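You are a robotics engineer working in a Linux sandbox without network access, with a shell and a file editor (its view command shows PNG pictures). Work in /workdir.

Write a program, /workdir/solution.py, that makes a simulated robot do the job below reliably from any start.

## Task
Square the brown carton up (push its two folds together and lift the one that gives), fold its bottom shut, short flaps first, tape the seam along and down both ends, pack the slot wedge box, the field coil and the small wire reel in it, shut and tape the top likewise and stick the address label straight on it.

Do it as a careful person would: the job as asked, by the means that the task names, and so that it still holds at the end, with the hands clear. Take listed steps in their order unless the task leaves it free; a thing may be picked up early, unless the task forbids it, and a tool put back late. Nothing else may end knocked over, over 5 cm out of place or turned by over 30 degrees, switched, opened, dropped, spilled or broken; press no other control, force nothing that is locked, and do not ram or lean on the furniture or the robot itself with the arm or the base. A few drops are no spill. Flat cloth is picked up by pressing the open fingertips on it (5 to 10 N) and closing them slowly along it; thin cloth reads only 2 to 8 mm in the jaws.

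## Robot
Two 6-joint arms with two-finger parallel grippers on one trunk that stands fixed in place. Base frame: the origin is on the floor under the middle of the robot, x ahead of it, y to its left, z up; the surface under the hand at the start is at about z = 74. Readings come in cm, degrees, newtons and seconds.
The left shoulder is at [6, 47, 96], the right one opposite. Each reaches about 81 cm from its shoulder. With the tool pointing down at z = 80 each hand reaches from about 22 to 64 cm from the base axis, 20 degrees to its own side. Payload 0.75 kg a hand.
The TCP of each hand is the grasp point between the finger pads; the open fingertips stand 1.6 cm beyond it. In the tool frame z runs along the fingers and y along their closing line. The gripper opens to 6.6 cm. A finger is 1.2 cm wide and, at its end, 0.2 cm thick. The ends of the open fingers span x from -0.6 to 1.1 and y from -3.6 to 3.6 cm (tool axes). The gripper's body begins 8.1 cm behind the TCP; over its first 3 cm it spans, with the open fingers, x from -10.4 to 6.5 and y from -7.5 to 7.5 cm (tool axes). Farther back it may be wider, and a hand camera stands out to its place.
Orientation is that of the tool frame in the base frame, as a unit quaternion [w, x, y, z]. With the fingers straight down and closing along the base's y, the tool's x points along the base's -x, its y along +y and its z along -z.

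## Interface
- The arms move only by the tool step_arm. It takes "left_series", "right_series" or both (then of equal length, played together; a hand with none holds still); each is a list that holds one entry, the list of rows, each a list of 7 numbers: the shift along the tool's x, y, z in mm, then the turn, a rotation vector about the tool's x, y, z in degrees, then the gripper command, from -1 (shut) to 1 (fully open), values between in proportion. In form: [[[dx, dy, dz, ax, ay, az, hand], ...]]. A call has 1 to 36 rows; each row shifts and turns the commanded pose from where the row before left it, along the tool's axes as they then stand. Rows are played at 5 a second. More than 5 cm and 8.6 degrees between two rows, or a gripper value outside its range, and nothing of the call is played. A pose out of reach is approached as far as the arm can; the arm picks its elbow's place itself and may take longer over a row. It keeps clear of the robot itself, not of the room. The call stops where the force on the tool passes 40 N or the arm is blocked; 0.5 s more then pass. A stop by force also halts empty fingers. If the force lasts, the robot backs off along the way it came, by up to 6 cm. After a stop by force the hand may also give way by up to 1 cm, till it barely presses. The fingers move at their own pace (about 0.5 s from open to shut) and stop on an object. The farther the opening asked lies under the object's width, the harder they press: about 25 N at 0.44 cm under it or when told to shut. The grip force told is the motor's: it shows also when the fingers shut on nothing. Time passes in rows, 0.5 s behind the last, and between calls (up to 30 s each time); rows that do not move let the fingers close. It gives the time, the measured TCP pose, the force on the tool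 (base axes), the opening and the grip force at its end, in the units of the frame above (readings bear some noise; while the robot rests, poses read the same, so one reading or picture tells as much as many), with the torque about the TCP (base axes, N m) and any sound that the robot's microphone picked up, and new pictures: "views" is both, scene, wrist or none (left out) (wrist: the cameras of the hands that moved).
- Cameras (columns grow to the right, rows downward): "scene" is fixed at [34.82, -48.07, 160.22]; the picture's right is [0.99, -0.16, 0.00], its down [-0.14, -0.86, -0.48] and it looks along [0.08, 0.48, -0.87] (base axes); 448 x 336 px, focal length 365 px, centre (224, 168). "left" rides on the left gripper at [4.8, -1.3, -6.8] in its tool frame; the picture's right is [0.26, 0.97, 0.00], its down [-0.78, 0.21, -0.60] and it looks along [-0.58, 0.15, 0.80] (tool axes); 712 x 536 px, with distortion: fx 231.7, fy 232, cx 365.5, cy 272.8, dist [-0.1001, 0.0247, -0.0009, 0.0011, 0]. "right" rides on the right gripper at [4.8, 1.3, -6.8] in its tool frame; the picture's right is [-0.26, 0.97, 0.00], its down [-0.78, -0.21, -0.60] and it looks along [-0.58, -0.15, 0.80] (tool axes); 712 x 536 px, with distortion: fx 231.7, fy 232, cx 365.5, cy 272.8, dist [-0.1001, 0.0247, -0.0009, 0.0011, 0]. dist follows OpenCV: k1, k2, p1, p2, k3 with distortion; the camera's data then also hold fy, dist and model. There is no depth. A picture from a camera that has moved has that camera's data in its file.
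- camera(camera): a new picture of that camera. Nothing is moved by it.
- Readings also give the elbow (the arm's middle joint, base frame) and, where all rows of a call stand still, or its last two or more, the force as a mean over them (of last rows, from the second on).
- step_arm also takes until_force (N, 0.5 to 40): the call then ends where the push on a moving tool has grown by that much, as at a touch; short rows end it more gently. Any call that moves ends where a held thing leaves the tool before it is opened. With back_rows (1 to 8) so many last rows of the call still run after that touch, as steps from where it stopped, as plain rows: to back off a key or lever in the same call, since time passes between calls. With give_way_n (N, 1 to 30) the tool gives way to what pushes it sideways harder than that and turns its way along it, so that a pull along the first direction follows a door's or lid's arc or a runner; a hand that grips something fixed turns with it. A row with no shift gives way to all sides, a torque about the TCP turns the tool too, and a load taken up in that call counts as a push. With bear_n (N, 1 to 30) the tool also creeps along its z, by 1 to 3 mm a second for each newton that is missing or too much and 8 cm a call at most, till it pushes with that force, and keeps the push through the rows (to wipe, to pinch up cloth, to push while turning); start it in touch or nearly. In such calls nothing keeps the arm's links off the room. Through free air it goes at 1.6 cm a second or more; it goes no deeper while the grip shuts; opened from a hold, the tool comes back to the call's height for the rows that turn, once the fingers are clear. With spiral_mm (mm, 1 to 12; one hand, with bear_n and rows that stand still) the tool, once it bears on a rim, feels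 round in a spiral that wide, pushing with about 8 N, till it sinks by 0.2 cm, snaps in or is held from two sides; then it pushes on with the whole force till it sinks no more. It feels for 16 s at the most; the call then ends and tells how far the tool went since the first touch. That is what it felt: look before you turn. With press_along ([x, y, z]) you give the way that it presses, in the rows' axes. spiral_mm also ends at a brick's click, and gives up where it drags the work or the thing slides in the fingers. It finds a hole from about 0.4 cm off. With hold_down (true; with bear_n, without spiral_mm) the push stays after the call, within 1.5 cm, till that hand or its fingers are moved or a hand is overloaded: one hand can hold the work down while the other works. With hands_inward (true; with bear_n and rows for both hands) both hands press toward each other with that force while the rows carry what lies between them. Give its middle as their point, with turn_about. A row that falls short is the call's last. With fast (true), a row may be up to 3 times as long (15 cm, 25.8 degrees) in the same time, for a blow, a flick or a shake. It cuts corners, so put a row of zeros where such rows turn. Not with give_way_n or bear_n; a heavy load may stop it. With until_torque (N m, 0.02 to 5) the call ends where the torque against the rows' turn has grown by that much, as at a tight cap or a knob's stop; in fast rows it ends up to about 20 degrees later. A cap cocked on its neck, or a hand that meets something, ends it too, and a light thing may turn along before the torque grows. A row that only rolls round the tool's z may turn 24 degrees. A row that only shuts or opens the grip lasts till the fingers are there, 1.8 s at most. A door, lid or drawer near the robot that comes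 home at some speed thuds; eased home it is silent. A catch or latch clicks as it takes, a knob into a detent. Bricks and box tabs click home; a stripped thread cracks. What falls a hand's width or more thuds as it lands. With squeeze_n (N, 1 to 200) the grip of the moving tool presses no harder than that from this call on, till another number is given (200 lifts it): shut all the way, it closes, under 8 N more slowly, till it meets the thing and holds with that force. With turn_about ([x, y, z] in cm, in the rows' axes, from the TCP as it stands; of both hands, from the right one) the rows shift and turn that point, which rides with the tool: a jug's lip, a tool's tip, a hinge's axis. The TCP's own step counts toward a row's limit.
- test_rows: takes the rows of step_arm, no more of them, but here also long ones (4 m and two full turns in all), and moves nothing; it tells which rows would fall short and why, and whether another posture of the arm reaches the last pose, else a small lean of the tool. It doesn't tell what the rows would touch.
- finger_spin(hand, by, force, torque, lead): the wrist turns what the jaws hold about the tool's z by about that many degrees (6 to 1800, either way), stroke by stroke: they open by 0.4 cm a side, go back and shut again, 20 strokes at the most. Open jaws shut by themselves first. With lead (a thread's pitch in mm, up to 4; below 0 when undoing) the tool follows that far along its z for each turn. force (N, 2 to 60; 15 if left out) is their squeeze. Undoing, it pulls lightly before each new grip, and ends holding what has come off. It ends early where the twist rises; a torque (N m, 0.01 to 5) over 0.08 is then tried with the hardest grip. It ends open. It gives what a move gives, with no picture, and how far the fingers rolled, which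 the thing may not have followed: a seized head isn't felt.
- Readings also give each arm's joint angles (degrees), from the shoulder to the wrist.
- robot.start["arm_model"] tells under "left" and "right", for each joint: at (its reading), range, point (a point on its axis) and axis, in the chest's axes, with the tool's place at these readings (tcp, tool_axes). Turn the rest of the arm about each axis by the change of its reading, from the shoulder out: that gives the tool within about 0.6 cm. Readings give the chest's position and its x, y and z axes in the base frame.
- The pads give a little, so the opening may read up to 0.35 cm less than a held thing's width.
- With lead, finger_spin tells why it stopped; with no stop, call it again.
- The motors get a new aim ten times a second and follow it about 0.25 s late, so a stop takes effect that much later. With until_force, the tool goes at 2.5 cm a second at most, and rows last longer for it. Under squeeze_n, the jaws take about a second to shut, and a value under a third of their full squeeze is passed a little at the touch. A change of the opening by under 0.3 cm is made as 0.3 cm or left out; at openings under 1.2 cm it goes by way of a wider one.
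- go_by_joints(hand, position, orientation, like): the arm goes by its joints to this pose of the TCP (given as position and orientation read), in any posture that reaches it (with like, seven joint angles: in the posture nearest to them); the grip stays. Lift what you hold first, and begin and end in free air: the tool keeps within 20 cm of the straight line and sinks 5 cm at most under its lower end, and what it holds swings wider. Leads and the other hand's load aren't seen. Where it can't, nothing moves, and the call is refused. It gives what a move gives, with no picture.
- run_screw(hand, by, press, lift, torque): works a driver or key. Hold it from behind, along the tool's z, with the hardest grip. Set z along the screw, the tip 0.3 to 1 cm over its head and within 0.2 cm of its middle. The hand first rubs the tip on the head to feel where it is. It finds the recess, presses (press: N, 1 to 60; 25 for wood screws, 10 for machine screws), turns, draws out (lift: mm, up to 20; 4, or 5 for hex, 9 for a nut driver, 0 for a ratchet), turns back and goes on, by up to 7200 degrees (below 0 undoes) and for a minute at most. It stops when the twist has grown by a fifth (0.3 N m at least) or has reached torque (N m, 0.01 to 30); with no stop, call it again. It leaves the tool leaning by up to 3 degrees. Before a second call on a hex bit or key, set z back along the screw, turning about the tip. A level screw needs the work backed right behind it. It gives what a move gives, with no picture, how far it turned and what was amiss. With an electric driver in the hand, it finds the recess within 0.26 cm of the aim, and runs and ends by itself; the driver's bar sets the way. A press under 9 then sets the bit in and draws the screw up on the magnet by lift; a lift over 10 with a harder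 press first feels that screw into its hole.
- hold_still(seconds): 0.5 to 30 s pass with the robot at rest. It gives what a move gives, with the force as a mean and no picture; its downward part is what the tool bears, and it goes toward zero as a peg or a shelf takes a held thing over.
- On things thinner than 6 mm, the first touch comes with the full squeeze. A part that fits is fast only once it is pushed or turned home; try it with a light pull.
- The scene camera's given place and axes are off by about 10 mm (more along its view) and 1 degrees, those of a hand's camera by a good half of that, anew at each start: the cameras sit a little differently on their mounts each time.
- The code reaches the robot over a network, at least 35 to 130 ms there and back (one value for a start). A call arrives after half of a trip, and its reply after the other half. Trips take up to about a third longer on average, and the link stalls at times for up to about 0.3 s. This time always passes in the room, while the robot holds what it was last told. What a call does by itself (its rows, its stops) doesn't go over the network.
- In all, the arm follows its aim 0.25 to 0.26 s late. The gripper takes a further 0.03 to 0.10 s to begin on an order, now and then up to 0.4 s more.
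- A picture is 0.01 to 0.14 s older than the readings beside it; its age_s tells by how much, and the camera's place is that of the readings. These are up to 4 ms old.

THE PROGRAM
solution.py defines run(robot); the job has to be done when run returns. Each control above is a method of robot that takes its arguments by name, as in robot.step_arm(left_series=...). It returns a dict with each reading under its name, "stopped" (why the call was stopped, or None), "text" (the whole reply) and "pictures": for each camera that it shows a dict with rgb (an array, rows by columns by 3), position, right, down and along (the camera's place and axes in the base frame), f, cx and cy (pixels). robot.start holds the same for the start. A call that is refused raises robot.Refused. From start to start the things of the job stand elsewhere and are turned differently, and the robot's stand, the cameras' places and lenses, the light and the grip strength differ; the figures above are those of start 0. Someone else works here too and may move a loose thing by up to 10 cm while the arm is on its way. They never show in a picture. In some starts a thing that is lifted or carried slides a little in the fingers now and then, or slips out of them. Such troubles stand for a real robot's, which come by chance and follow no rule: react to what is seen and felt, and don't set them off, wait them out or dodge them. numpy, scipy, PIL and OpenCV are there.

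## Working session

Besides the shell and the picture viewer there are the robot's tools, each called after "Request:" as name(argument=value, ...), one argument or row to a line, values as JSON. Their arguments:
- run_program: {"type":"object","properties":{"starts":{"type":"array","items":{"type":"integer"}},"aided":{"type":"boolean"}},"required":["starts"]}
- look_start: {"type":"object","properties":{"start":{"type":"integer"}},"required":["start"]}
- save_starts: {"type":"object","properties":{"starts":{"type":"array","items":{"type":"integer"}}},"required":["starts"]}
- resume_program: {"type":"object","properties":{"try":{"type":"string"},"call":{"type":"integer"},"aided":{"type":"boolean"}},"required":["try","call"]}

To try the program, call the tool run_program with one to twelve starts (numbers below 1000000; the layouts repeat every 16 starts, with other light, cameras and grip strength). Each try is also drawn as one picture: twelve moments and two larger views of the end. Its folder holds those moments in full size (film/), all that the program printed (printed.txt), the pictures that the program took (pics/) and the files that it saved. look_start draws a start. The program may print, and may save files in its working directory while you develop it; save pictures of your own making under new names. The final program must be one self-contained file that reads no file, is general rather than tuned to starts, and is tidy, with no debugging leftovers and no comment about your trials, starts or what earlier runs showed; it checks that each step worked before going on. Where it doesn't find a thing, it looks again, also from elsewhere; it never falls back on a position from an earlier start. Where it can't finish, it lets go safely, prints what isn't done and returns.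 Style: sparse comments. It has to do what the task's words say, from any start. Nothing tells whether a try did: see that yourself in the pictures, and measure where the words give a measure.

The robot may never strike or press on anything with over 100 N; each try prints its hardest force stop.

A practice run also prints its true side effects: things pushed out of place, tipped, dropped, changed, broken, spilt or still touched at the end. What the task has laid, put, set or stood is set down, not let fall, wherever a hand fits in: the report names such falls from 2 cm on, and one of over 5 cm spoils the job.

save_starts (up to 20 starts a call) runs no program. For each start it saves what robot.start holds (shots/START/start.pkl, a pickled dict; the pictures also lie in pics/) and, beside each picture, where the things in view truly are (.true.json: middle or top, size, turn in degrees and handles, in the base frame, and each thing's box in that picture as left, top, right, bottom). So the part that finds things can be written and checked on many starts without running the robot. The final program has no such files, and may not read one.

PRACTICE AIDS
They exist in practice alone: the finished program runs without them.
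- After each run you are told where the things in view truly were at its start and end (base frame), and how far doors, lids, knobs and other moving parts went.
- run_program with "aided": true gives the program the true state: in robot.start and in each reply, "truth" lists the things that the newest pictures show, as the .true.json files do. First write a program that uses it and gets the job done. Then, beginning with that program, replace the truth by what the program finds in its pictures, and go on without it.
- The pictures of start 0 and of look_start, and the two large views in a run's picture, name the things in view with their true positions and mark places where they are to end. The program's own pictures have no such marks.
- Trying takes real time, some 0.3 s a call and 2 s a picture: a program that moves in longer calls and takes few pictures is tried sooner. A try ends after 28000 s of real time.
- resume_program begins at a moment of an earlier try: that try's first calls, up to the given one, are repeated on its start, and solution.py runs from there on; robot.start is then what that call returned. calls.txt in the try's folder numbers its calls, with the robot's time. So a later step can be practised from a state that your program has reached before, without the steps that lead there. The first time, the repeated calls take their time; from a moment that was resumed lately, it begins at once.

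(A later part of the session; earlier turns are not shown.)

Request:
run_program(
  starts=[0,5,8,13],
  aided=true,
)

```text
start 0: the program ran to its end; ended at 7 s after 8 calls; force stops 0; side effects: none; picture: runs/070_start0/film.png
truly, at the start (base frame, cm): brown carton middle [41.8, 6.2, 74.2], turned -72.0 degrees; slot wedge box middle [42.2, 31.7, 76.1], turned -101.0 degrees; brown carton inside top [37.5, 4.9, 81.8], turned -72.0 degrees; field coil middle [51.9, 34.7, 76.2], turned -101.0 degrees; small wire reel middle [50.1, 25.1, 76.5], turned -101.0 degrees; address label middle [34.2, -33.2, 81.5], turned -80.0 degrees; brown carton back bottom flap middle [38.0, -10.8, 75.1], turned to 0.0 degrees (shut 90.0, open 0.0); packing board middle [46.9, 30.8, 74.3], turned -101.0 degrees; brown carton back wall middle [46.4, -8.0, 75.1], turned to 178.0 degrees (shut 90.0, open 0.0); brown carton front bottom flap middle [33.3, 3.5, 74.2], turned to 0.0 degrees (shut 90.0, open 0.0); brown carton left top flap middle [48.9, 11.8, 74.8], turned to 0.0 degrees (shut 90.0, open 0.0); brown carton left bottom flap middle [32.8, 6.5, 74.8], turned to 0.0 degrees (shut 90.0, open 0.0); brown carton left wall middle [40.8, 9.1, 74.8], turned to 2.0 degrees (shut 90.0, open 0.0); brown carton front top flap middle [50.2, 9.0, 74.2], turned to 0.0 degrees (shut 90.0, open 0.0); brown carton back top flap middle [54.9, -5.2, 75.1], turned to 0.0 degrees (shut 90.0, open 0.0); label feeder middle [37.4, -32.7, 77.7], turned -80.0 degrees
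truly, at the end (base frame, cm): brown carton middle [41.8, 6.2, 74.2], turned -72.0 degrees; slot wedge box middle [42.2, 31.7, 76.1], turned -101.0 degrees; brown carton inside top [37.5, 4.9, 81.8], turned -72.0 degrees; field coil middle [51.9, 34.7, 76.2], turned -101.0 degrees; small wire reel middle [50.1, 25.1, 76.5], turned -101.0 degrees; address label middle [34.2, -33.2, 81.5], turned -80.0 degrees; brown carton back bottom flap middle [38.0, -10.8, 75.1], turned to 0.0 degrees (shut 90.0, open 0.0); brown carton back wall middle [46.4, -8.0, 75.1], turned to 178.0 degrees (shut 90.0, open 0.0); brown carton left wall middle [40.8, 9.1, 74.8], turned to 2.0 degrees (shut 90.0, open 0.0); brown carton left top flap middle [48.9, 11.8, 74.8], turned to 0.0 degrees (shut 90.0, open 0.0); brown carton front top flap middle [50.2, 9.0, 74.2], turned to 0.0 degrees (shut 90.0, open 0.0); brown carton left bottom flap middle [32.8, 6.5, 74.8], turned to 0.0 degrees (shut 90.0, open 0.0); brown carton back top flap middle [54.9, -5.2, 75.1], turned to 0.0 degrees (shut 90.0, open 0.0); brown carton front bottom flap middle [33.3, 3.5, 74.2], turned to 0.0 degrees (shut 90.0, open 0.0); label feeder middle [37.4, -32.7, 77.7], turned -80.0 degrees; packing board middle [46.9, 30.8, 74.3], turned -101.0 degrees
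truly, parts that move: brown carton back bottom flap turns from 90 (shut) to 0 (open) degrees: 0 at the start, 0 to 0 on the way, 0 at the end; brown carton back wall turns from 90 (shut) to 0 (open) degrees: 178 at the start, 178 to 178 on the way, 178 at the end; brown carton front bottom flap turns from 90 (shut) to 0 (open) degrees: 0 at the start, 0 to 0 on the way, 0 at the end; brown carton left top flap turns from 90 (shut) to 0 (open) degrees: 0 at the start, 0 to 0 on the way, 0 at the end; brown carton left bottom flap turns from 90 (shut) to 0 (open) degrees: 0 at the start, 0 to 0 on the way, 0 at the end; brown carton left wall turns from 90 (shut) to 0 (open) degrees: 2 at the start, 2 to 2 on the way, 2 at the end; brown carton front top flap turns from 90 (shut) to 0 (open) degrees: 0 at the start, 0 to 0 on the way, 0 at the end; brown carton back top flap turns from 90 (shut) to 0 (open) degrees: 0 at the start, 0 to 0 on the way, 0 at the end
>> survey
#1 mv t=3.1 | L[35.8 28.5 104.3] F[8 -3 4] w6.6 | R[35.9 -28.6 104.2] F[9 4 5] w6.6
   FIT flat_carton [2, 3, 4] [43.7 -0.8 108.5] grade 0.98 [[280, 291], [297, 299], [281, 282]] surprise 6
#5 mv t=6.8 | L[43.4 12.2 101.2] F[-12 12 -6] w6.6 | R[43.2 -12.7 101.2] F[-13 -14 -6] w6.6
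   FIT flat_carton [6, 7, 8] [43.9 -1.0 108.3] grade 0.99 [[209, 213], [209, 210], [219, 220]] surprise 3
   FIT board [6, 7] [46.1 29.9 -10.9] grade 0.58 [[13, 66], [81, 97]] surprise 11
FAILED survey the board was not found

start 5: the program ran to its end; ended at 64 s after 52 calls; force stops 1, the hardest at 40 N; side effects: none; picture: runs/070_start5/film.png
truly, at the start (base frame, cm): brown carton middle [41.8, 6.2, 74.2], turned -79.0 degrees; slot wedge box middle [42.3, 30.9, 76.1], turned -99.0 degrees; brown carton inside top [37.5, 5.4, 81.8], turned -79.0 degrees; field coil middle [52.0, 34.2, 76.2], turned -99.0 degrees; small wire reel middle [50.4, 24.5, 76.5], turned -99.0 degrees; address label middle [36.5, -31.8, 81.5], turned -102.0 degrees; packing board middle [47.0, 30.1, 74.3], turned -99.0 degrees; brown carton left wall middle [41.3, 9.2, 74.8], turned to 2.0 degrees (shut 90.0, open 0.0); brown carton back bottom flap middle [36.0, -10.2, 75.1], turned to 0.0 degrees (shut 90.0, open 0.0); brown carton left top flap middle [49.6, 10.8, 74.8], turned to 0.0 degrees (shut 90.0, open 0.0); brown carton left bottom flap middle [32.9, 7.5, 74.8], turned to 0.0 degrees (shut 90.0, open 0.0); brown carton front bottom flap middle [33.1, 4.5, 74.2], turned to 0.0 degrees (shut 90.0, open 0.0); brown carton front top flap middle [50.6, 7.9, 74.2], turned to 0.0 degrees (shut 90.0, open 0.0); brown carton back wall middle [44.7, -8.5, 75.1], turned to 178.0 degrees (shut 90.0, open 0.0); brown carton back top flap middle [53.4, -6.8, 75.1], turned to 0.0 degrees (shut 90.0, open 0.0); label feeder middle [39.7, -32.5, 77.7], turned -102.0 degrees
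truly, at the end (base frame, cm): brown carton middle [43.1, 6.2, 74.2], turned -90.0 degrees; slot wedge box middle [42.3, 30.9, 76.1], turned -99.0 degrees; brown carton inside top [38.6, 6.1, 81.9], turned -90.0 degrees; field coil middle [52.0, 34.2, 76.2], turned -99.0 degrees; small wire reel middle [50.4, 24.5, 76.5], turned -99.0 degrees; address label middle [36.5, -31.8, 81.5], turned -102.0 degrees; brown carton back bottom flap middle [34.3, -8.9, 75.1], turned to 0.4 degrees (shut 90.0, open 0.0); brown carton left bottom flap middle [34.5, 9.1, 74.8], turned to 0.2 degrees (shut 90.0, open 0.0); brown carton back wall middle [43.2, -8.8, 75.1], turned to 178.0 degrees (shut 90.0, open 0.0); brown carton left wall middle [43.0, 9.2, 74.8], turned to 2.0 degrees (shut 90.0, open 0.0); brown carton front bottom flap middle [34.2, 6.1, 74.2], turned to -0.0 degrees (shut 90.0, open 0.0); brown carton back top flap middle [52.0, -8.8, 75.1], turned to 0.3 degrees (shut 90.0, open 0.0); brown carton left top flap middle [51.5, 9.2, 74.8], turned to 0.2 degrees (shut 90.0, open 0.0); brown carton front top flap middle [51.9, 6.2, 74.2], turned to 0.0 degrees (shut 90.0, open 0.0); packing board middle [47.0, 30.1, 74.3], turned -99.0 degrees; label feeder middle [39.7, -32.5, 77.7], turned -102.0 degrees
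truly, parts that move: brown carton left wall turns from 90 (shut) to 0 (open) degrees: 2 at the start, 2 to 2 on the way, 2 at the end; brown carton back bottom flap turns from 90 (shut) to 0 (open) degrees: 0 at the start, 0 to 0.4 on the way, 0.4 at the end; brown carton left top flap turns from 90 (shut) to 0 (open) degrees: 0 at the start, 0 to 0.2 on the way, 0.2 at the end; brown carton left bottom flap turns from 90 (shut) to 0 (open) degrees: 0 at the start, 0 to 0.2 on the way, 0.2 at the end; brown carton front bottom flap turns from 90 (shut) to 0 (open) degrees: 0 at the start, 0 to 0.1 on the way, -0 at the end; brown carton front top flap turns from 90 (shut) to 0 (open) degrees: 0 at the start, 0 to 0.1 on the way, 0 at the end; brown carton back wall turns from 90 (shut) to 0 (open) degrees: 178 at the start, 178 to 178 on the way, 178 at the end; brown carton back top flap turns from 90 (shut) to 0 (open) degrees: 0 at the start, 0 to 0.3 on the way, 0.3 at the end
-19.8 75.6] F[0 -2 -1] w0.0 stopped in row 5 (left hand): the force on the tool passed its limit at 40 N (the readings are from after the stop); the commanded pose is now the mea
   ~ squeezed #25 baw=178 | carton [43.1 6.3 74.2] yaw -90 tilt 0 lag [0.0 0.0 0.0] [0.0 0.0 0.0]
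#26 mv t=29.8 | L[42.4 18.0 75.9] F[-2 11 10] w0.0 | R[41.9 -19.4 79.8] F[0 -5 -8] w0.0
   ~ lifted #27 baw=178 | carton [43.0 6.4 75.4] yaw -90 tilt 7 lag [-0.1 -0.5 -0.3] [0.3 0.2 0.2]
#28 mv t=32.8 | L[42.4 17.9 75.9] F[-3 3 4] w0.0 | R[47.3 -16.9 88.9] F[8 3 -0] w0.0 stopped in row 12 (right hand): the arm was blocked (hand on something outside); the commanded pose is now the measured one
   ~ 80 #29 baw=178 | carton [44.6 7.3 78.2] yaw -80 tilt 22 lag [0.0 0.0 0.0] [0.0 0.0 0.0]
#30 mv t=35.7 | R[42.0 -21.2 85.3] F[11 7 -5] w0.0
   ~ released #31 baw=178 | carton [43.1 6.2 74.2] yaw -90 tilt 0 lag [-0.0 -0.0 -0.0] [0.0 0.0 0.0]
#32 mv t=37.7 | R[41.3 -16.4 83.5] F[-6 -3 3] w6.6
#33 mv t=40.3 | L[42.5 18.0 75.9] F[1 0 16] w0.0 | R[41.8 -5.8 88.7] F[-10 -8 1] w6.6
   ~ scooped #34 baw=178 | carton [43.1 6.2 74.2] yaw -90 tilt 0 lag [-0.1 -0.4 -0.3] [-0.1 0.1 -0.2]
#35 mv t=41.9 | R[41.3 -4.7 86.6] F[-9 -8 2] w6.6
   ~ saddled #36 baw=178 | carton [43.1 6.2 74.2] yaw -90 tilt 0 lag [-0.1 -0.4 -0.3] [0.4 0.5 1.7]
#37 mv t=45.4 | L[41.8 24.0 95.1] F[-0 0 -7] w0.0
   ~ alone #38 baw=178 | carton [43.1 6.2 74.2] yaw -90 tilt 0 lag [0.0 0.0 0.0] [0.4 0.5 1.7]
#39 mv t=48.1 | L[41.4 14.6 94.4] F[-10 8 -2] w0.0 | R[41.4 -1.4 87.3] F[-10 -12 0] w6.6
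   ~ 97 #40 baw=178 | carton [43.1 6.2 74.2] yaw -90 tilt 0 lag [0.3 0.1 0.1] [0.5 0.6 1.8]
#41 mv t=50.0 | L[41.2 14.8 90.4] F[2 -2 4] w0.0
#42 mv t=52.1 | R[42.1 -4.7 97.3] F[5 4 -4] w6.6
   ~ handed #43 baw=178 | carton [43.1 6.2 74.2] yaw -90 tilt 0 lag [0.6 -0.1 1.1] [0.0 0.0 0.0]
#44 mv t=56.2 | L[41.4 23.9 86.5] F[-0 -1 1] w0.0
   ~ 134 #45 baw=178 | carton [43.1 6.2 74.2] yaw -90 tilt 0 lag [0.4 -0.2 0.7] [-0.0 0.0 -0.2]
#46 mv t=59.8 | L[41.6 14.2 98.4] F[1 -1 -6] w0.0
   ~ free #47 baw=178 | carton [43.1 6.2 74.2] yaw -90 tilt 0 lag [0.0 0.0 0.0] [-0.1 0.0 -0.3]
   cpu 0.3 == checkpoint square_up call 47
>> stand_up
#48 mv t=60.6 | L[41.6 14.1 100.3] F[1 -1 -7] w0.0 | R[42.3 -4.7 99.3] F[2 2 -6] w6.6
#49 mv t=63.6 | L[34.7 14.4 102.2] F[8 -8 3] w4.6 | R[34.8 -7.5 101.8] F[8 11 1] w4.7
   FIT box [50, 51, 52] [43.4 5.3 89.5 -1.9] grade 0.37 [[47, 256], [244, 360], [48, 312]] surprise 22
FAILED stand_up the squared carton was not found

start 8: the program ran to its end; ended at 64 s after 52 calls; force stops 0; side effects: none; picture: runs/070_start8/film.png
truly, at the start (base frame, cm): brown carton middle [46.4, 6.7, 74.2], turned -86.0 degrees; slot wedge box middle [42.7, 32.4, 76.1], turned -86.0 degrees; brown carton inside top [42.0, 6.4, 81.8], turned -86.0 degrees; field coil middle [51.3, 37.8, 76.2], turned -86.0 degrees; small wire reel middle [52.0, 28.0, 76.5], turned -86.0 degrees; address label middle [35.3, -33.2, 81.5], turned -82.0 degrees; packing board middle [47.5, 32.7, 74.3], turned -86.0 degrees; brown carton back bottom flap middle [38.6, -8.8, 75.1], turned to 0.0 degrees (shut 90.0, open 0.0); brown carton back wall middle [47.5, -8.2, 75.1], turned to 178.0 degrees (shut 90.0, open 0.0); brown carton front bottom flap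 middle [37.6, 6.1, 74.2], turned to 0.0 degrees (shut 90.0, open 0.0); brown carton left bottom flap middle [37.8, 9.2, 74.8], turned to 0.0 degrees (shut 90.0, open 0.0); brown carton left wall middle [46.2, 9.8, 74.8], turned to 2.0 degrees (shut 90.0, open 0.0); label feeder middle [38.6, -32.7, 77.7], turned -82.0 degrees; brown carton back top flap middle [56.4, -7.6, 75.1], turned to 0.0 degrees (shut 90.0, open 0.0); brown carton left top flap middle [54.7, 10.4, 74.8], turned to 0.0 degrees (shut 90.0, open 0.0); brown carton front top flap middle [55.3, 7.4, 74.2], turned to 0.0 degrees (shut 90.0, open 0.0)
truly, at the end (base frame, cm): brown carton middle [43.5, 8.4, 74.2], turned -91.0 degrees; slot wedge box middle [42.7, 32.4, 76.1], turned -86.0 degrees; brown carton inside top [39.0, 8.5, 81.8], turned -91.0 degrees; field coil middle [51.3, 37.8, 76.2], turned -86.0 degrees; small wire reel middle [52.0, 28.0, 76.5], turned -86.0 degrees; address label middle [35.3, -33.2, 81.5], turned -82.0 degrees; brown carton back bottom flap middle [34.3, -6.4, 75.1], turned to 0.2 degrees (shut 90.0, open 0.0); brown carton left bottom flap middle [35.0, 11.6, 74.8], turned to 0.1 degrees (shut 90.0, open 0.0); brown carton back wall middle [43.2, -6.5, 75.1], turned to 178.0 degrees (shut 90.0, open 0.0); brown carton front bottom flap middle [34.6, 8.6, 74.2], turned to 0.1 degrees (shut 90.0, open 0.0); brown carton left wall middle [43.5, 11.5, 74.8], turned to 2.0 degrees (shut 90.0, open 0.0); brown carton back top flap middle [52.1, -6.7, 75.1], turned to 0.2 degrees (shut 90.0, open 0.0); brown carton left top flap middle [52.0, 11.3, 74.8], turned to 0.1 degrees (shut 90.0, open 0.0); brown carton front top flap middle [52.3, 8.3, 74.2], turned to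 0.0 degrees (shut 90.0, open 0.0); packing board middle [47.5, 32.7, 74.3], turned -86.0 degrees; label feeder middle [38.6, -32.7, 77.7], turned -82.0 degrees
truly, parts that move: brown carton back bottom flap turns from 90 (shut) to 0 (open) degrees: 0 at the start, 0 to 0.2 on the way, 0.2 at the end; brown carton back wall turns from 90 (shut) to 0 (open) degrees: 178 at the start, 178 to 178 on the way, 178 at the end; brown carton front bottom flap turns from 90 (shut) to 0 (open) degrees: 0 at the start, 0 to 0.1 on the way, 0.1 at the end; brown carton left bottom flap turns from 90 (shut) to 0 (open) degrees: 0 at the start, 0 to 0.1 on the way, 0.1 at the end; brown carton left wall turns from 90 (shut) to 0 (open) degrees: 2 at the start, 2 to 2 on the way, 2 at the end; brown carton back top flap turns from 90 (shut) to 0 (open) degrees: 0 at the start, 0 to 0.2 on the way, 0.2 at the end; brown carton left top flap turns from 90 (shut) to 0 (open) degrees: 0 at the start, 0 to 0.1 on the way, 0.1 at the end; brown carton front top flap turns from 90 (shut) to 0 (open) degrees: 0 at the start, 0 to 0 on the way, 0 at the end
25.4 | L[43.1 20.9 75.9] F[-10 6 13] w0.0 | R[42.0 -19.2 75.9] F[-1 -3 13] w0.0
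#24 mv t=27.0 | L[43.1 20.8 75.9] F[-12 24 24] w0.0 | R[41.8 -17.6 75.9] F[-8 -15 8] w0.0
   ~ squeezed #25 baw=178 | carton [43.3 8.8 74.2] yaw -91 tilt 0 lag [-0.1 -0.6 -0.2] [0.4 -0.9 -0.3]
#26 mv t=29.6 | L[43.3 20.6 75.9] F[-5 15 18] w0.0 | R[41.9 -17.5 79.8] F[0 -4 -8] w0.0
   ~ lifted #27 baw=178 | carton [43.5 8.6 75.3] yaw -91 tilt 6 lag [-0.3 -0.4 -0.2] [0.4 0.0 0.6]
#28 mv t=32.6 | L[43.3 20.6 75.9] F[-3 3 5] w0.0 | R[47.9 -15.4 88.7] F[14 6 -3] w0.0 stopped in row 12 (right hand): the arm was blocked (hand on something outside); the commanded pose is now the measured one
   ~ 80 #29 baw=178 | carton [45.2 9.5 77.8] yaw -81 tilt 20 lag [0.0 0.0 0.0] [0.0 0.0 0.0]
#30 mv t=35.4 | R[42.0 -19.4 86.3] F[10 7 -5] w0.0
   ~ released #31 baw=178 | carton [43.5 8.5 74.2] yaw -91 tilt 0 lag [0.0 -0.1 -0.0] [0.0 0.0 0.0]
#32 mv t=37.5 | R[43.3 -15.0 84.7] F[-8 -4 4] w6.6
#33 mv t=40.0 | L[43.2 20.7 75.8] F[3 -2 9] w0.0 | R[43.1 -4.2 89.8] F[-10 -8 1] w6.6
   ~ scooped #34 baw=178 | carton [43.5 8.4 74.2] yaw -91 tilt 0 lag [-0.2 -0.4 -0.2] [0.2 -0.2 -0.1]
#35 mv t=41.8 | R[42.7 -3.4 87.6] F[-10 -10 1] w6.6
   ~ saddled #36 baw=178 | carton [43.5 8.4 74.2] yaw -91 tilt 0 lag [-0.2 -0.4 -0.2] [0.4 0.6 1.9]
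#37 mv t=45.2 | L[42.5 26.1 95.4] F[1 -0 -6] w0.0
   ~ alone #38 baw=178 | carton [43.5 8.4 74.2] yaw -91 tilt 0 lag [0.0 0.0 0.0] [0.4 0.5 1.9]
#39 mv t=47.9 | L[41.9 16.7 94.8] F[-10 5 -2] w0.0 | R[42.1 0.1 88.1] F[-13 -13 -1] w6.6
   ~ 97 #40 baw=178 | carton [43.5 8.4 74.2] yaw -91 tilt 0 lag [0.2 0.1 -0.2] [0.5 0.5 1.9]
#41 mv t=49.8 | L[41.6 17.1 90.5] F[2 -1 4] w0.0
#42 mv t=51.9 | R[42.6 -3.4 97.7] F[2 2 -6] w6.6
   ~ handed #43 baw=178 | carton [43.5 8.4 74.2] yaw -91 tilt 0 lag [0.7 -0.3 1.3] [0.0 0.0 0.0]
#44 mv t=56.0 | L[42.0 26.2 86.8] F[-0 -0 4] w0.0
   ~ 134 #45 baw=178 | carton [43.5 8.4 74.2] yaw -91 tilt 0 lag [0.4 -0.2 0.6] [0.0 0.0 -0.2]
#46 mv t=59.8 | L[41.9 16.2 98.8] F[-1 0 -6] w0.0
   ~ free #47 baw=178 | carton [43.5 8.4 74.2] yaw -91 tilt 0 lag [0.0 0.0 0.0] [-0.0 0.0 -0.4]
   cpu 0.3 == checkpoint square_up call 47
>> stand_up
#48 mv t=60.6 | L[41.8 16.2 100.4] F[2 -1 -6] w0.0 | R[42.7 -3.4 100.3] F[2 1 -7] w6.6
#49 mv t=63.7 | L[34.7 16.3 102.5] F[8 -8 3] w4.6 | R[35.3 -6.2 102.2] F[9 12 2] w4.6
   FIT box [50, 51, 52] [43.2 5.4 88.3 -22.8] grade 0.54 [[320, 429], [110, 230], [36, 202]] surprise 3
FAILED stand_up the squared carton was not found

start 13: the program ran to its end; ended at 7 s after 8 calls; force stops 0; side effects: none; picture: runs/070_start13/film.png
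truly, at the start (base frame, cm): brown carton middle [44.2, 6.5, 74.2], turned -95.0 degrees; slot wedge box middle [41.1, 31.1, 76.1], turned -72.0 degrees; brown carton inside top [39.8, 6.8, 81.8], turned -95.0 degrees; field coil middle [48.1, 38.5, 76.2], turned -72.0 degrees; small wire reel middle [51.2, 29.2, 76.5], turned -72.0 degrees; address label middle [34.0, -30.5, 81.5], turned -77.0 degrees; brown carton back bottom flap middle [34.2, -7.8, 75.1], turned to 0.0 degrees (shut 90.0, open 0.0); brown carton front bottom flap middle [35.4, 7.2, 74.2], turned to 0.0 degrees (shut 90.0, open 0.0); brown carton left bottom flap middle [36.0, 10.2, 74.8], turned to 0.0 degrees (shut 90.0, open 0.0); brown carton back wall middle [43.0, -8.5, 75.1], turned to 178.0 degrees (shut 90.0, open 0.0); brown carton left wall middle [44.4, 9.5, 74.8], turned to 2.0 degrees (shut 90.0, open 0.0); packing board middle [45.7, 32.6, 74.3], turned -72.0 degrees; brown carton back top flap middle [51.9, -9.2, 75.1], turned to 0.0 degrees (shut 90.0, open 0.0); label feeder middle [37.2, -29.7, 77.7], turned -77.0 degrees; brown carton front top flap middle [53.1, 5.8, 74.2], turned to 0.0 degrees (shut 90.0, open 0.0); brown carton left top flap middle [52.9, 8.8, 74.8], turned to 0.0 degrees (shut 90.0, open 0.0)
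truly, at the end (base frame, cm): slot wedge box middle [41.1, 31.1, 76.1], turned -72.0 degrees; brown carton inside top [39.8, 6.8, 81.8], turned -95.0 degrees; field coil middle [48.1, 38.5, 76.2], turned -72.0 degrees; small wire reel middle [51.2, 29.2, 76.5], turned -72.0 degrees; address label middle [34.0, -30.5, 81.5], turned -77.0 degrees; brown carton back wall middle [43.0, -8.5, 75.1], turned to 178.0 degrees (shut 90.0, open 0.0); brown carton left wall middle [44.4, 9.5, 74.8], turned to 2.0 degrees (shut 90.0, open 0.0); brown carton back top flap middle [51.9, -9.2, 75.1], turned to 0.0 degrees (shut 90.0, open 0.0); brown carton left bottom flap middle [36.0, 10.2, 74.8], turned to 0.0 degrees (shut 90.0, open 0.0); brown carton back bottom flap middle [34.2, -7.8, 75.1], turned to 0.0 degrees (shut 90.0, open 0.0); brown carton left top flap middle [52.9, 8.8, 74.8], turned to 0.0 degrees (shut 90.0, open 0.0); brown carton front bottom flap middle [35.4, 7.2, 74.2], turned to 0.0 degrees (shut 90.0, open 0.0); label feeder middle [37.2, -29.7, 77.7], turned -77.0 degrees; brown carton front top flap middle [53.1, 5.8, 74.2], turned to 0.0 degrees (shut 90.0, open 0.0); packing board middle [45.7, 32.6, 74.3], turned -72.0 degrees; blue tape gun middle [54.7, -37.3, 76.9], turned 87.0 degrees
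truly, parts that move: brown carton back bottom flap turns from 90 (shut) to 0 (open) degrees: 0 at the start, 0 to 0 on the way, 0 at the end; brown carton front bottom flap turns from 90 (shut) to 0 (open) degrees: 0 at the start, 0 to 0 on the way, 0 at the end; brown carton left bottom flap turns from 90 (shut) to 0 (open) degrees: 0 at the start, 0 to 0 on the way, 0 at the end; brown carton back wall turns from 90 (shut) to 0 (open) degrees: 178 at the start, 178 to 178 on the way, 178 at the end; brown carton left wall turns from 90 (shut) to 0 (open) degrees: 2 at the start, 2 to 2 on the way, 2 at the end; brown carton back top flap turns from 90 (shut) to 0 (open) degrees: 0 at the start, 0 to 0 on the way, 0 at the end; brown carton front top flap turns from 90 (shut) to 0 (open) degrees: 0 at the start, 0 to 0 on the way, 0 at the end; brown carton left top flap turns from 90 (shut) to 0 (open) degrees: 0 at the start, 0 to 0 on the way, 0 at the end
>> survey
#1 mv t=3.1 | L[35.7 28.4 104.2] F[10 -4 3] w6.6 | R[36.0 -28.4 104.3] F[10 2 4] w6.6
   FIT flat_carton [2, 3, 4] [43.6 -1.6 85.6] grade 0.99 [[291, 298], [263, 266], [289, 291]] surprise 12
#5 mv t=6.6 | L[43.3 13.3 101.5] F[-13 12 -6] w6.6 | R[42.9 -11.5 101.3] F[-13 -14 -7] w6.6
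   FIT flat_carton [6, 7, 8] [43.2 -1.5 85.7] grade 0.99 [[345, 351], [242, 243], [218, 220]] surprise 2
   FIT board [6, 7] [45.5 31.3 18.5] grade 0.57 [[17, 32], [64, 109]] surprise 15
FAILED survey the board was not found
```

```bash
cd /workdir && grep -v "^$" runs/015_start8/printed.txt | cut -c1-210 | sed -n 8,40p; grep -v "^$" runs/016_start8/printed.txt | cut -c1-200 | head -32; head -22 runs/070_start8/printed.txt | cut -c1-170; python3 - <<'EOF'
import cv2,glob,numpy as np
ims=[cv2.imread(glob.glob(f'/workdir/runs/070_start{s}/fit*{n}.jpg')[0]) for s,n in ((13,'board'),(8,'feeder'),(5,'gun'))]
cv2.imwrite('/workdir/tmp/a.png',np.vstack(ims))
EOF
```

```text
#8 mv t=12.7 | L[36.0 19.4 75.8] F[-8 13 10] w0.0 | R[35.1 -18.9 76.0] F[-10 -14 8] w0.0
   #9 baw=178 lew=2 | carton [35.6 7.5 74.2] yaw -91 tilt 0
== checkpoint a call 9
-- 6 0
#10 mv t=13.9 | L[36.0 19.4 75.8] F[-11 19 18] w0.0 | R[35.1 -18.9 76.0] F[-5 -16 8] w0.0
   #11 baw=178 lew=2 | carton [35.6 7.5 74.2] yaw -91 tilt 0
-- 6 0.6
#12 mv t=14.9 | L[36.0 19.4 75.8] F[-8 17 18] w0.0 | R[35.2 -18.9 76.2] F[2 -9 -11] w0.0
   #13 baw=178 lew=2 | carton [35.6 7.6 74.3] yaw -91 tilt 0
-- 6 1.5
#14 mv t=16.1 | L[36.0 19.4 75.8] F[-7 16 17] w0.0 | R[35.1 -18.8 77.1] F[0 -10 -10] w0.0
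   #15 baw=177.8 lew=2.2 | carton [35.6 7.6 74.5] yaw -91 tilt 1
-- 12 1.5
#16 mv t=17.5 | L[36.0 19.4 75.8] F[-6 24 18] w0.0 | R[35.1 -18.8 77.1] F[2 -14 -7] w0.0
   #17 baw=173.8 lew=6.2 | carton [35.6 7.6 74.2] yaw -91 tilt 0
-- 18 1.5
#18 mv t=18.7 | L[36.0 19.4 75.8] F[-6 27 16] w0.0 | R[35.1 -18.8 77.2] F[-2 -24 -7] w0.0
   #19 baw=173.7 lew=6.3 | carton [35.6 7.6 74.2] yaw -91 tilt 0
-- 24 1.5
#20 mv t=20.0 | L[36.1 19.4 75.8] F[4 -1 2] w0.0 | R[35.2 -18.8 77.2] F[-0 0 -1] w0.0 stopped in row 3 (left hand): the force on the tool passed its limit at 40 N (the readings are from after the stop); the com
   #21 baw=174.6 lew=5.4 | carton [35.7 7.5 74.3] yaw -91 tilt 0
== checkpoint b call 21
   #23 baw=174.6 lew=5.4 riw=5.4 | carton [35.7 7.5 74.3] yaw -91 tilt 0
#10 mv t=15.1 | L[36.0 19.4 75.8] F[-9 22 17] w0.0 | R[35.1 -18.5 78.7] F[-1 -12 -9] w0.0
   #11 baw=167.8 lew=12.2 | carton [35.6 7.6 74.2] yaw -91 tilt 0
#12 mv t=16.1 | L[36.1 19.4 75.8] F[-8 19 21] w0.0 | R[35.4 -18.2 80.1] F[-0 -11 -9] w0.0
   #13 baw=162.1 lew=17.9 | carton [35.7 7.5 74.2] yaw -90 tilt 0
#14 mv t=17.6 | L[36.1 19.4 75.8] F[-6 12 17] w0.0 | R[35.8 -16.5 83.9] F[0 -10 -5] w0.0
   #15 baw=146.2 lew=33.8 | carton [35.9 7.4 74.2] yaw -89 tilt 0
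#16 mv t=19.0 | L[36.5 20.1 75.5] F[6 4 10] w0.0 | R[35.9 -13.7 87.1] F[-4 -9 -0] w0.0
   #17 baw=129.9 lew=50.1 | carton [36.0 7.5 74.2] yaw -89 tilt 0
#18 mv t=20.8 | L[36.3 20.1 75.5] F[2 4 12] w0.0 | R[36.1 -8.9 90.0] F[-7 -13 6] w0.0
   #19 baw=108 lew=72 | carton [35.9 7.5 74.2] yaw -88 tilt 0
#20 mv t=22.2 | L[36.3 20.1 75.5] F[3 5 12] w0.0 | R[35.7 -5.0 90.6] F[-7 -12 2] w0.0
   #21 baw=91.6 lew=88.4 | carton [35.8 7.4 74.3] yaw -88 tilt 1
#22 mv t=23.3 | L[36.3 20.1 75.5] F[2 4 10] w0.0 | R[35.9 -3.5 90.6] F[-10 -18 2] w0.0
   #23 baw=84.5 lew=95.5 | carton [36.0 7.1 74.3] yaw -88 tilt 1
== checkpoint a call 23
#24 mv t=25.3 | R[35.2 -6.9 90.0] F[11 13 -1] w0.0
   #25 baw=99.4 lew=80.6 | carton [35.7 7.4 74.2] yaw -89 tilt 0
#26 mv t=27.9 | R[35.1 -12.7 90.3] F[10 10 -2] w0.0
   #27 baw=143.5 lew=36.5 | carton [35.6 7.5 74.2] yaw -89 tilt 0
#28 hold_still t=33.5
   #31 baw=143.5 lew=36.5 riw=36.5 | carton [35.6 7.5 74.2] yaw -89 tilt 0
>> survey
#1 mv t=3.0 | L[35.9 28.4 104.2] F[9 -4 3] w6.6 | R[35.8 -28.6 104.2] F[10 3 4] w6.6
   FIT flat_carton [2, 3, 4] [46.9 -0.7 93.8] grade 0.99 [[384, 387], [258, 264], [300, 302]] surprise 8
#5 mv t=6.4 | L[42.8 12.4 101.5] F[-12 11 -6] w6.6 | R[42.6 -12.8 101.1] F[-13 -12 -5] w6.6
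   FIT flat_carton [6, 7, 8] [46.8 -0.5 93.7] grade 0.97 [[285, 304], [240, 241], [232, 235]] surprise 5
   FIT board [6, 7] [48.3 32.2 3.3] grade 0.64 [[41, 59], [72, 117]] surprise 10
   FIT feeder [6, 8] [35.1 -33.2 7.5] grade 0.77 [[179, 266], [141, 149]] surprise 1
   FIT lying_gun [6, 8] [56.9 -39.7 92.3] grade 0.71 [[330, 466], [284, 400]] surprise 6
   cpu 1.9 == checkpoint survey call 8
>> make_room
#9 mv t=11.1 | L[44.3 11.3 89.4] F[2 -2 4] w0.0 | R[46.1 -13.7 89.7] F[2 1 5] w0.0
   FIT flat_carton [10, 11, 12] [46.8 -0.5 93.6] grade 0.98 [[276, 287], [98, 98], [129, 129]] surprise 3
#13 mv t=13.0 | L[44.6 11.9 79.0] F[1 -0 4] w0.0 | R[46.2 -13.9 79.3] F[2 2 4] w0.0
#14 mv t=14.6 | L[44.7 11.9 76.7] F[2 -1 16] w0.0 | R[46.3 -13.9 77.2] F[-12 -10 20] w0.0
#15 mv t=16.3 | L[41.4 13.1 76.7] F[11 -8 3] w0.0 | R[42.2 -12.8 77.2] F[14 7 7] w0.0
#16 mv t=17.7 | L[41.0 12.8 80.4] F[6 -5 -5] w0.0 | R[41.0 -12.4 80.3] F[0 0 -6] w0.0
#17 mv t=20.7 | L[40.7 12.8 89.3] F[0 -2 -7] w0.0 | R[41.2 -12.4 89.5] F[-0 1 -7] w0.0
   FIT flat_carton [18, 19, 20] [43.0 0.7 90.1] grade 0.99 [[306, 311], [100, 100], [132, 132]] surprise 2
   cpu 0.6 == checkpoint make_room call 20
>> square_up
#21 mv t=23.3 | L[42.6 20.9 77.7] F[-0 1 4] w0.0 | R[42.1 -19.2 77.8] F[2 1 4] w0.0
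#22 mv t=24.1 | L[43.1 20.8 77.9] F[-8 4 4] w0.0 | R[42.2 -19.0 77.7] F[-10 -7 3] w0.0
```

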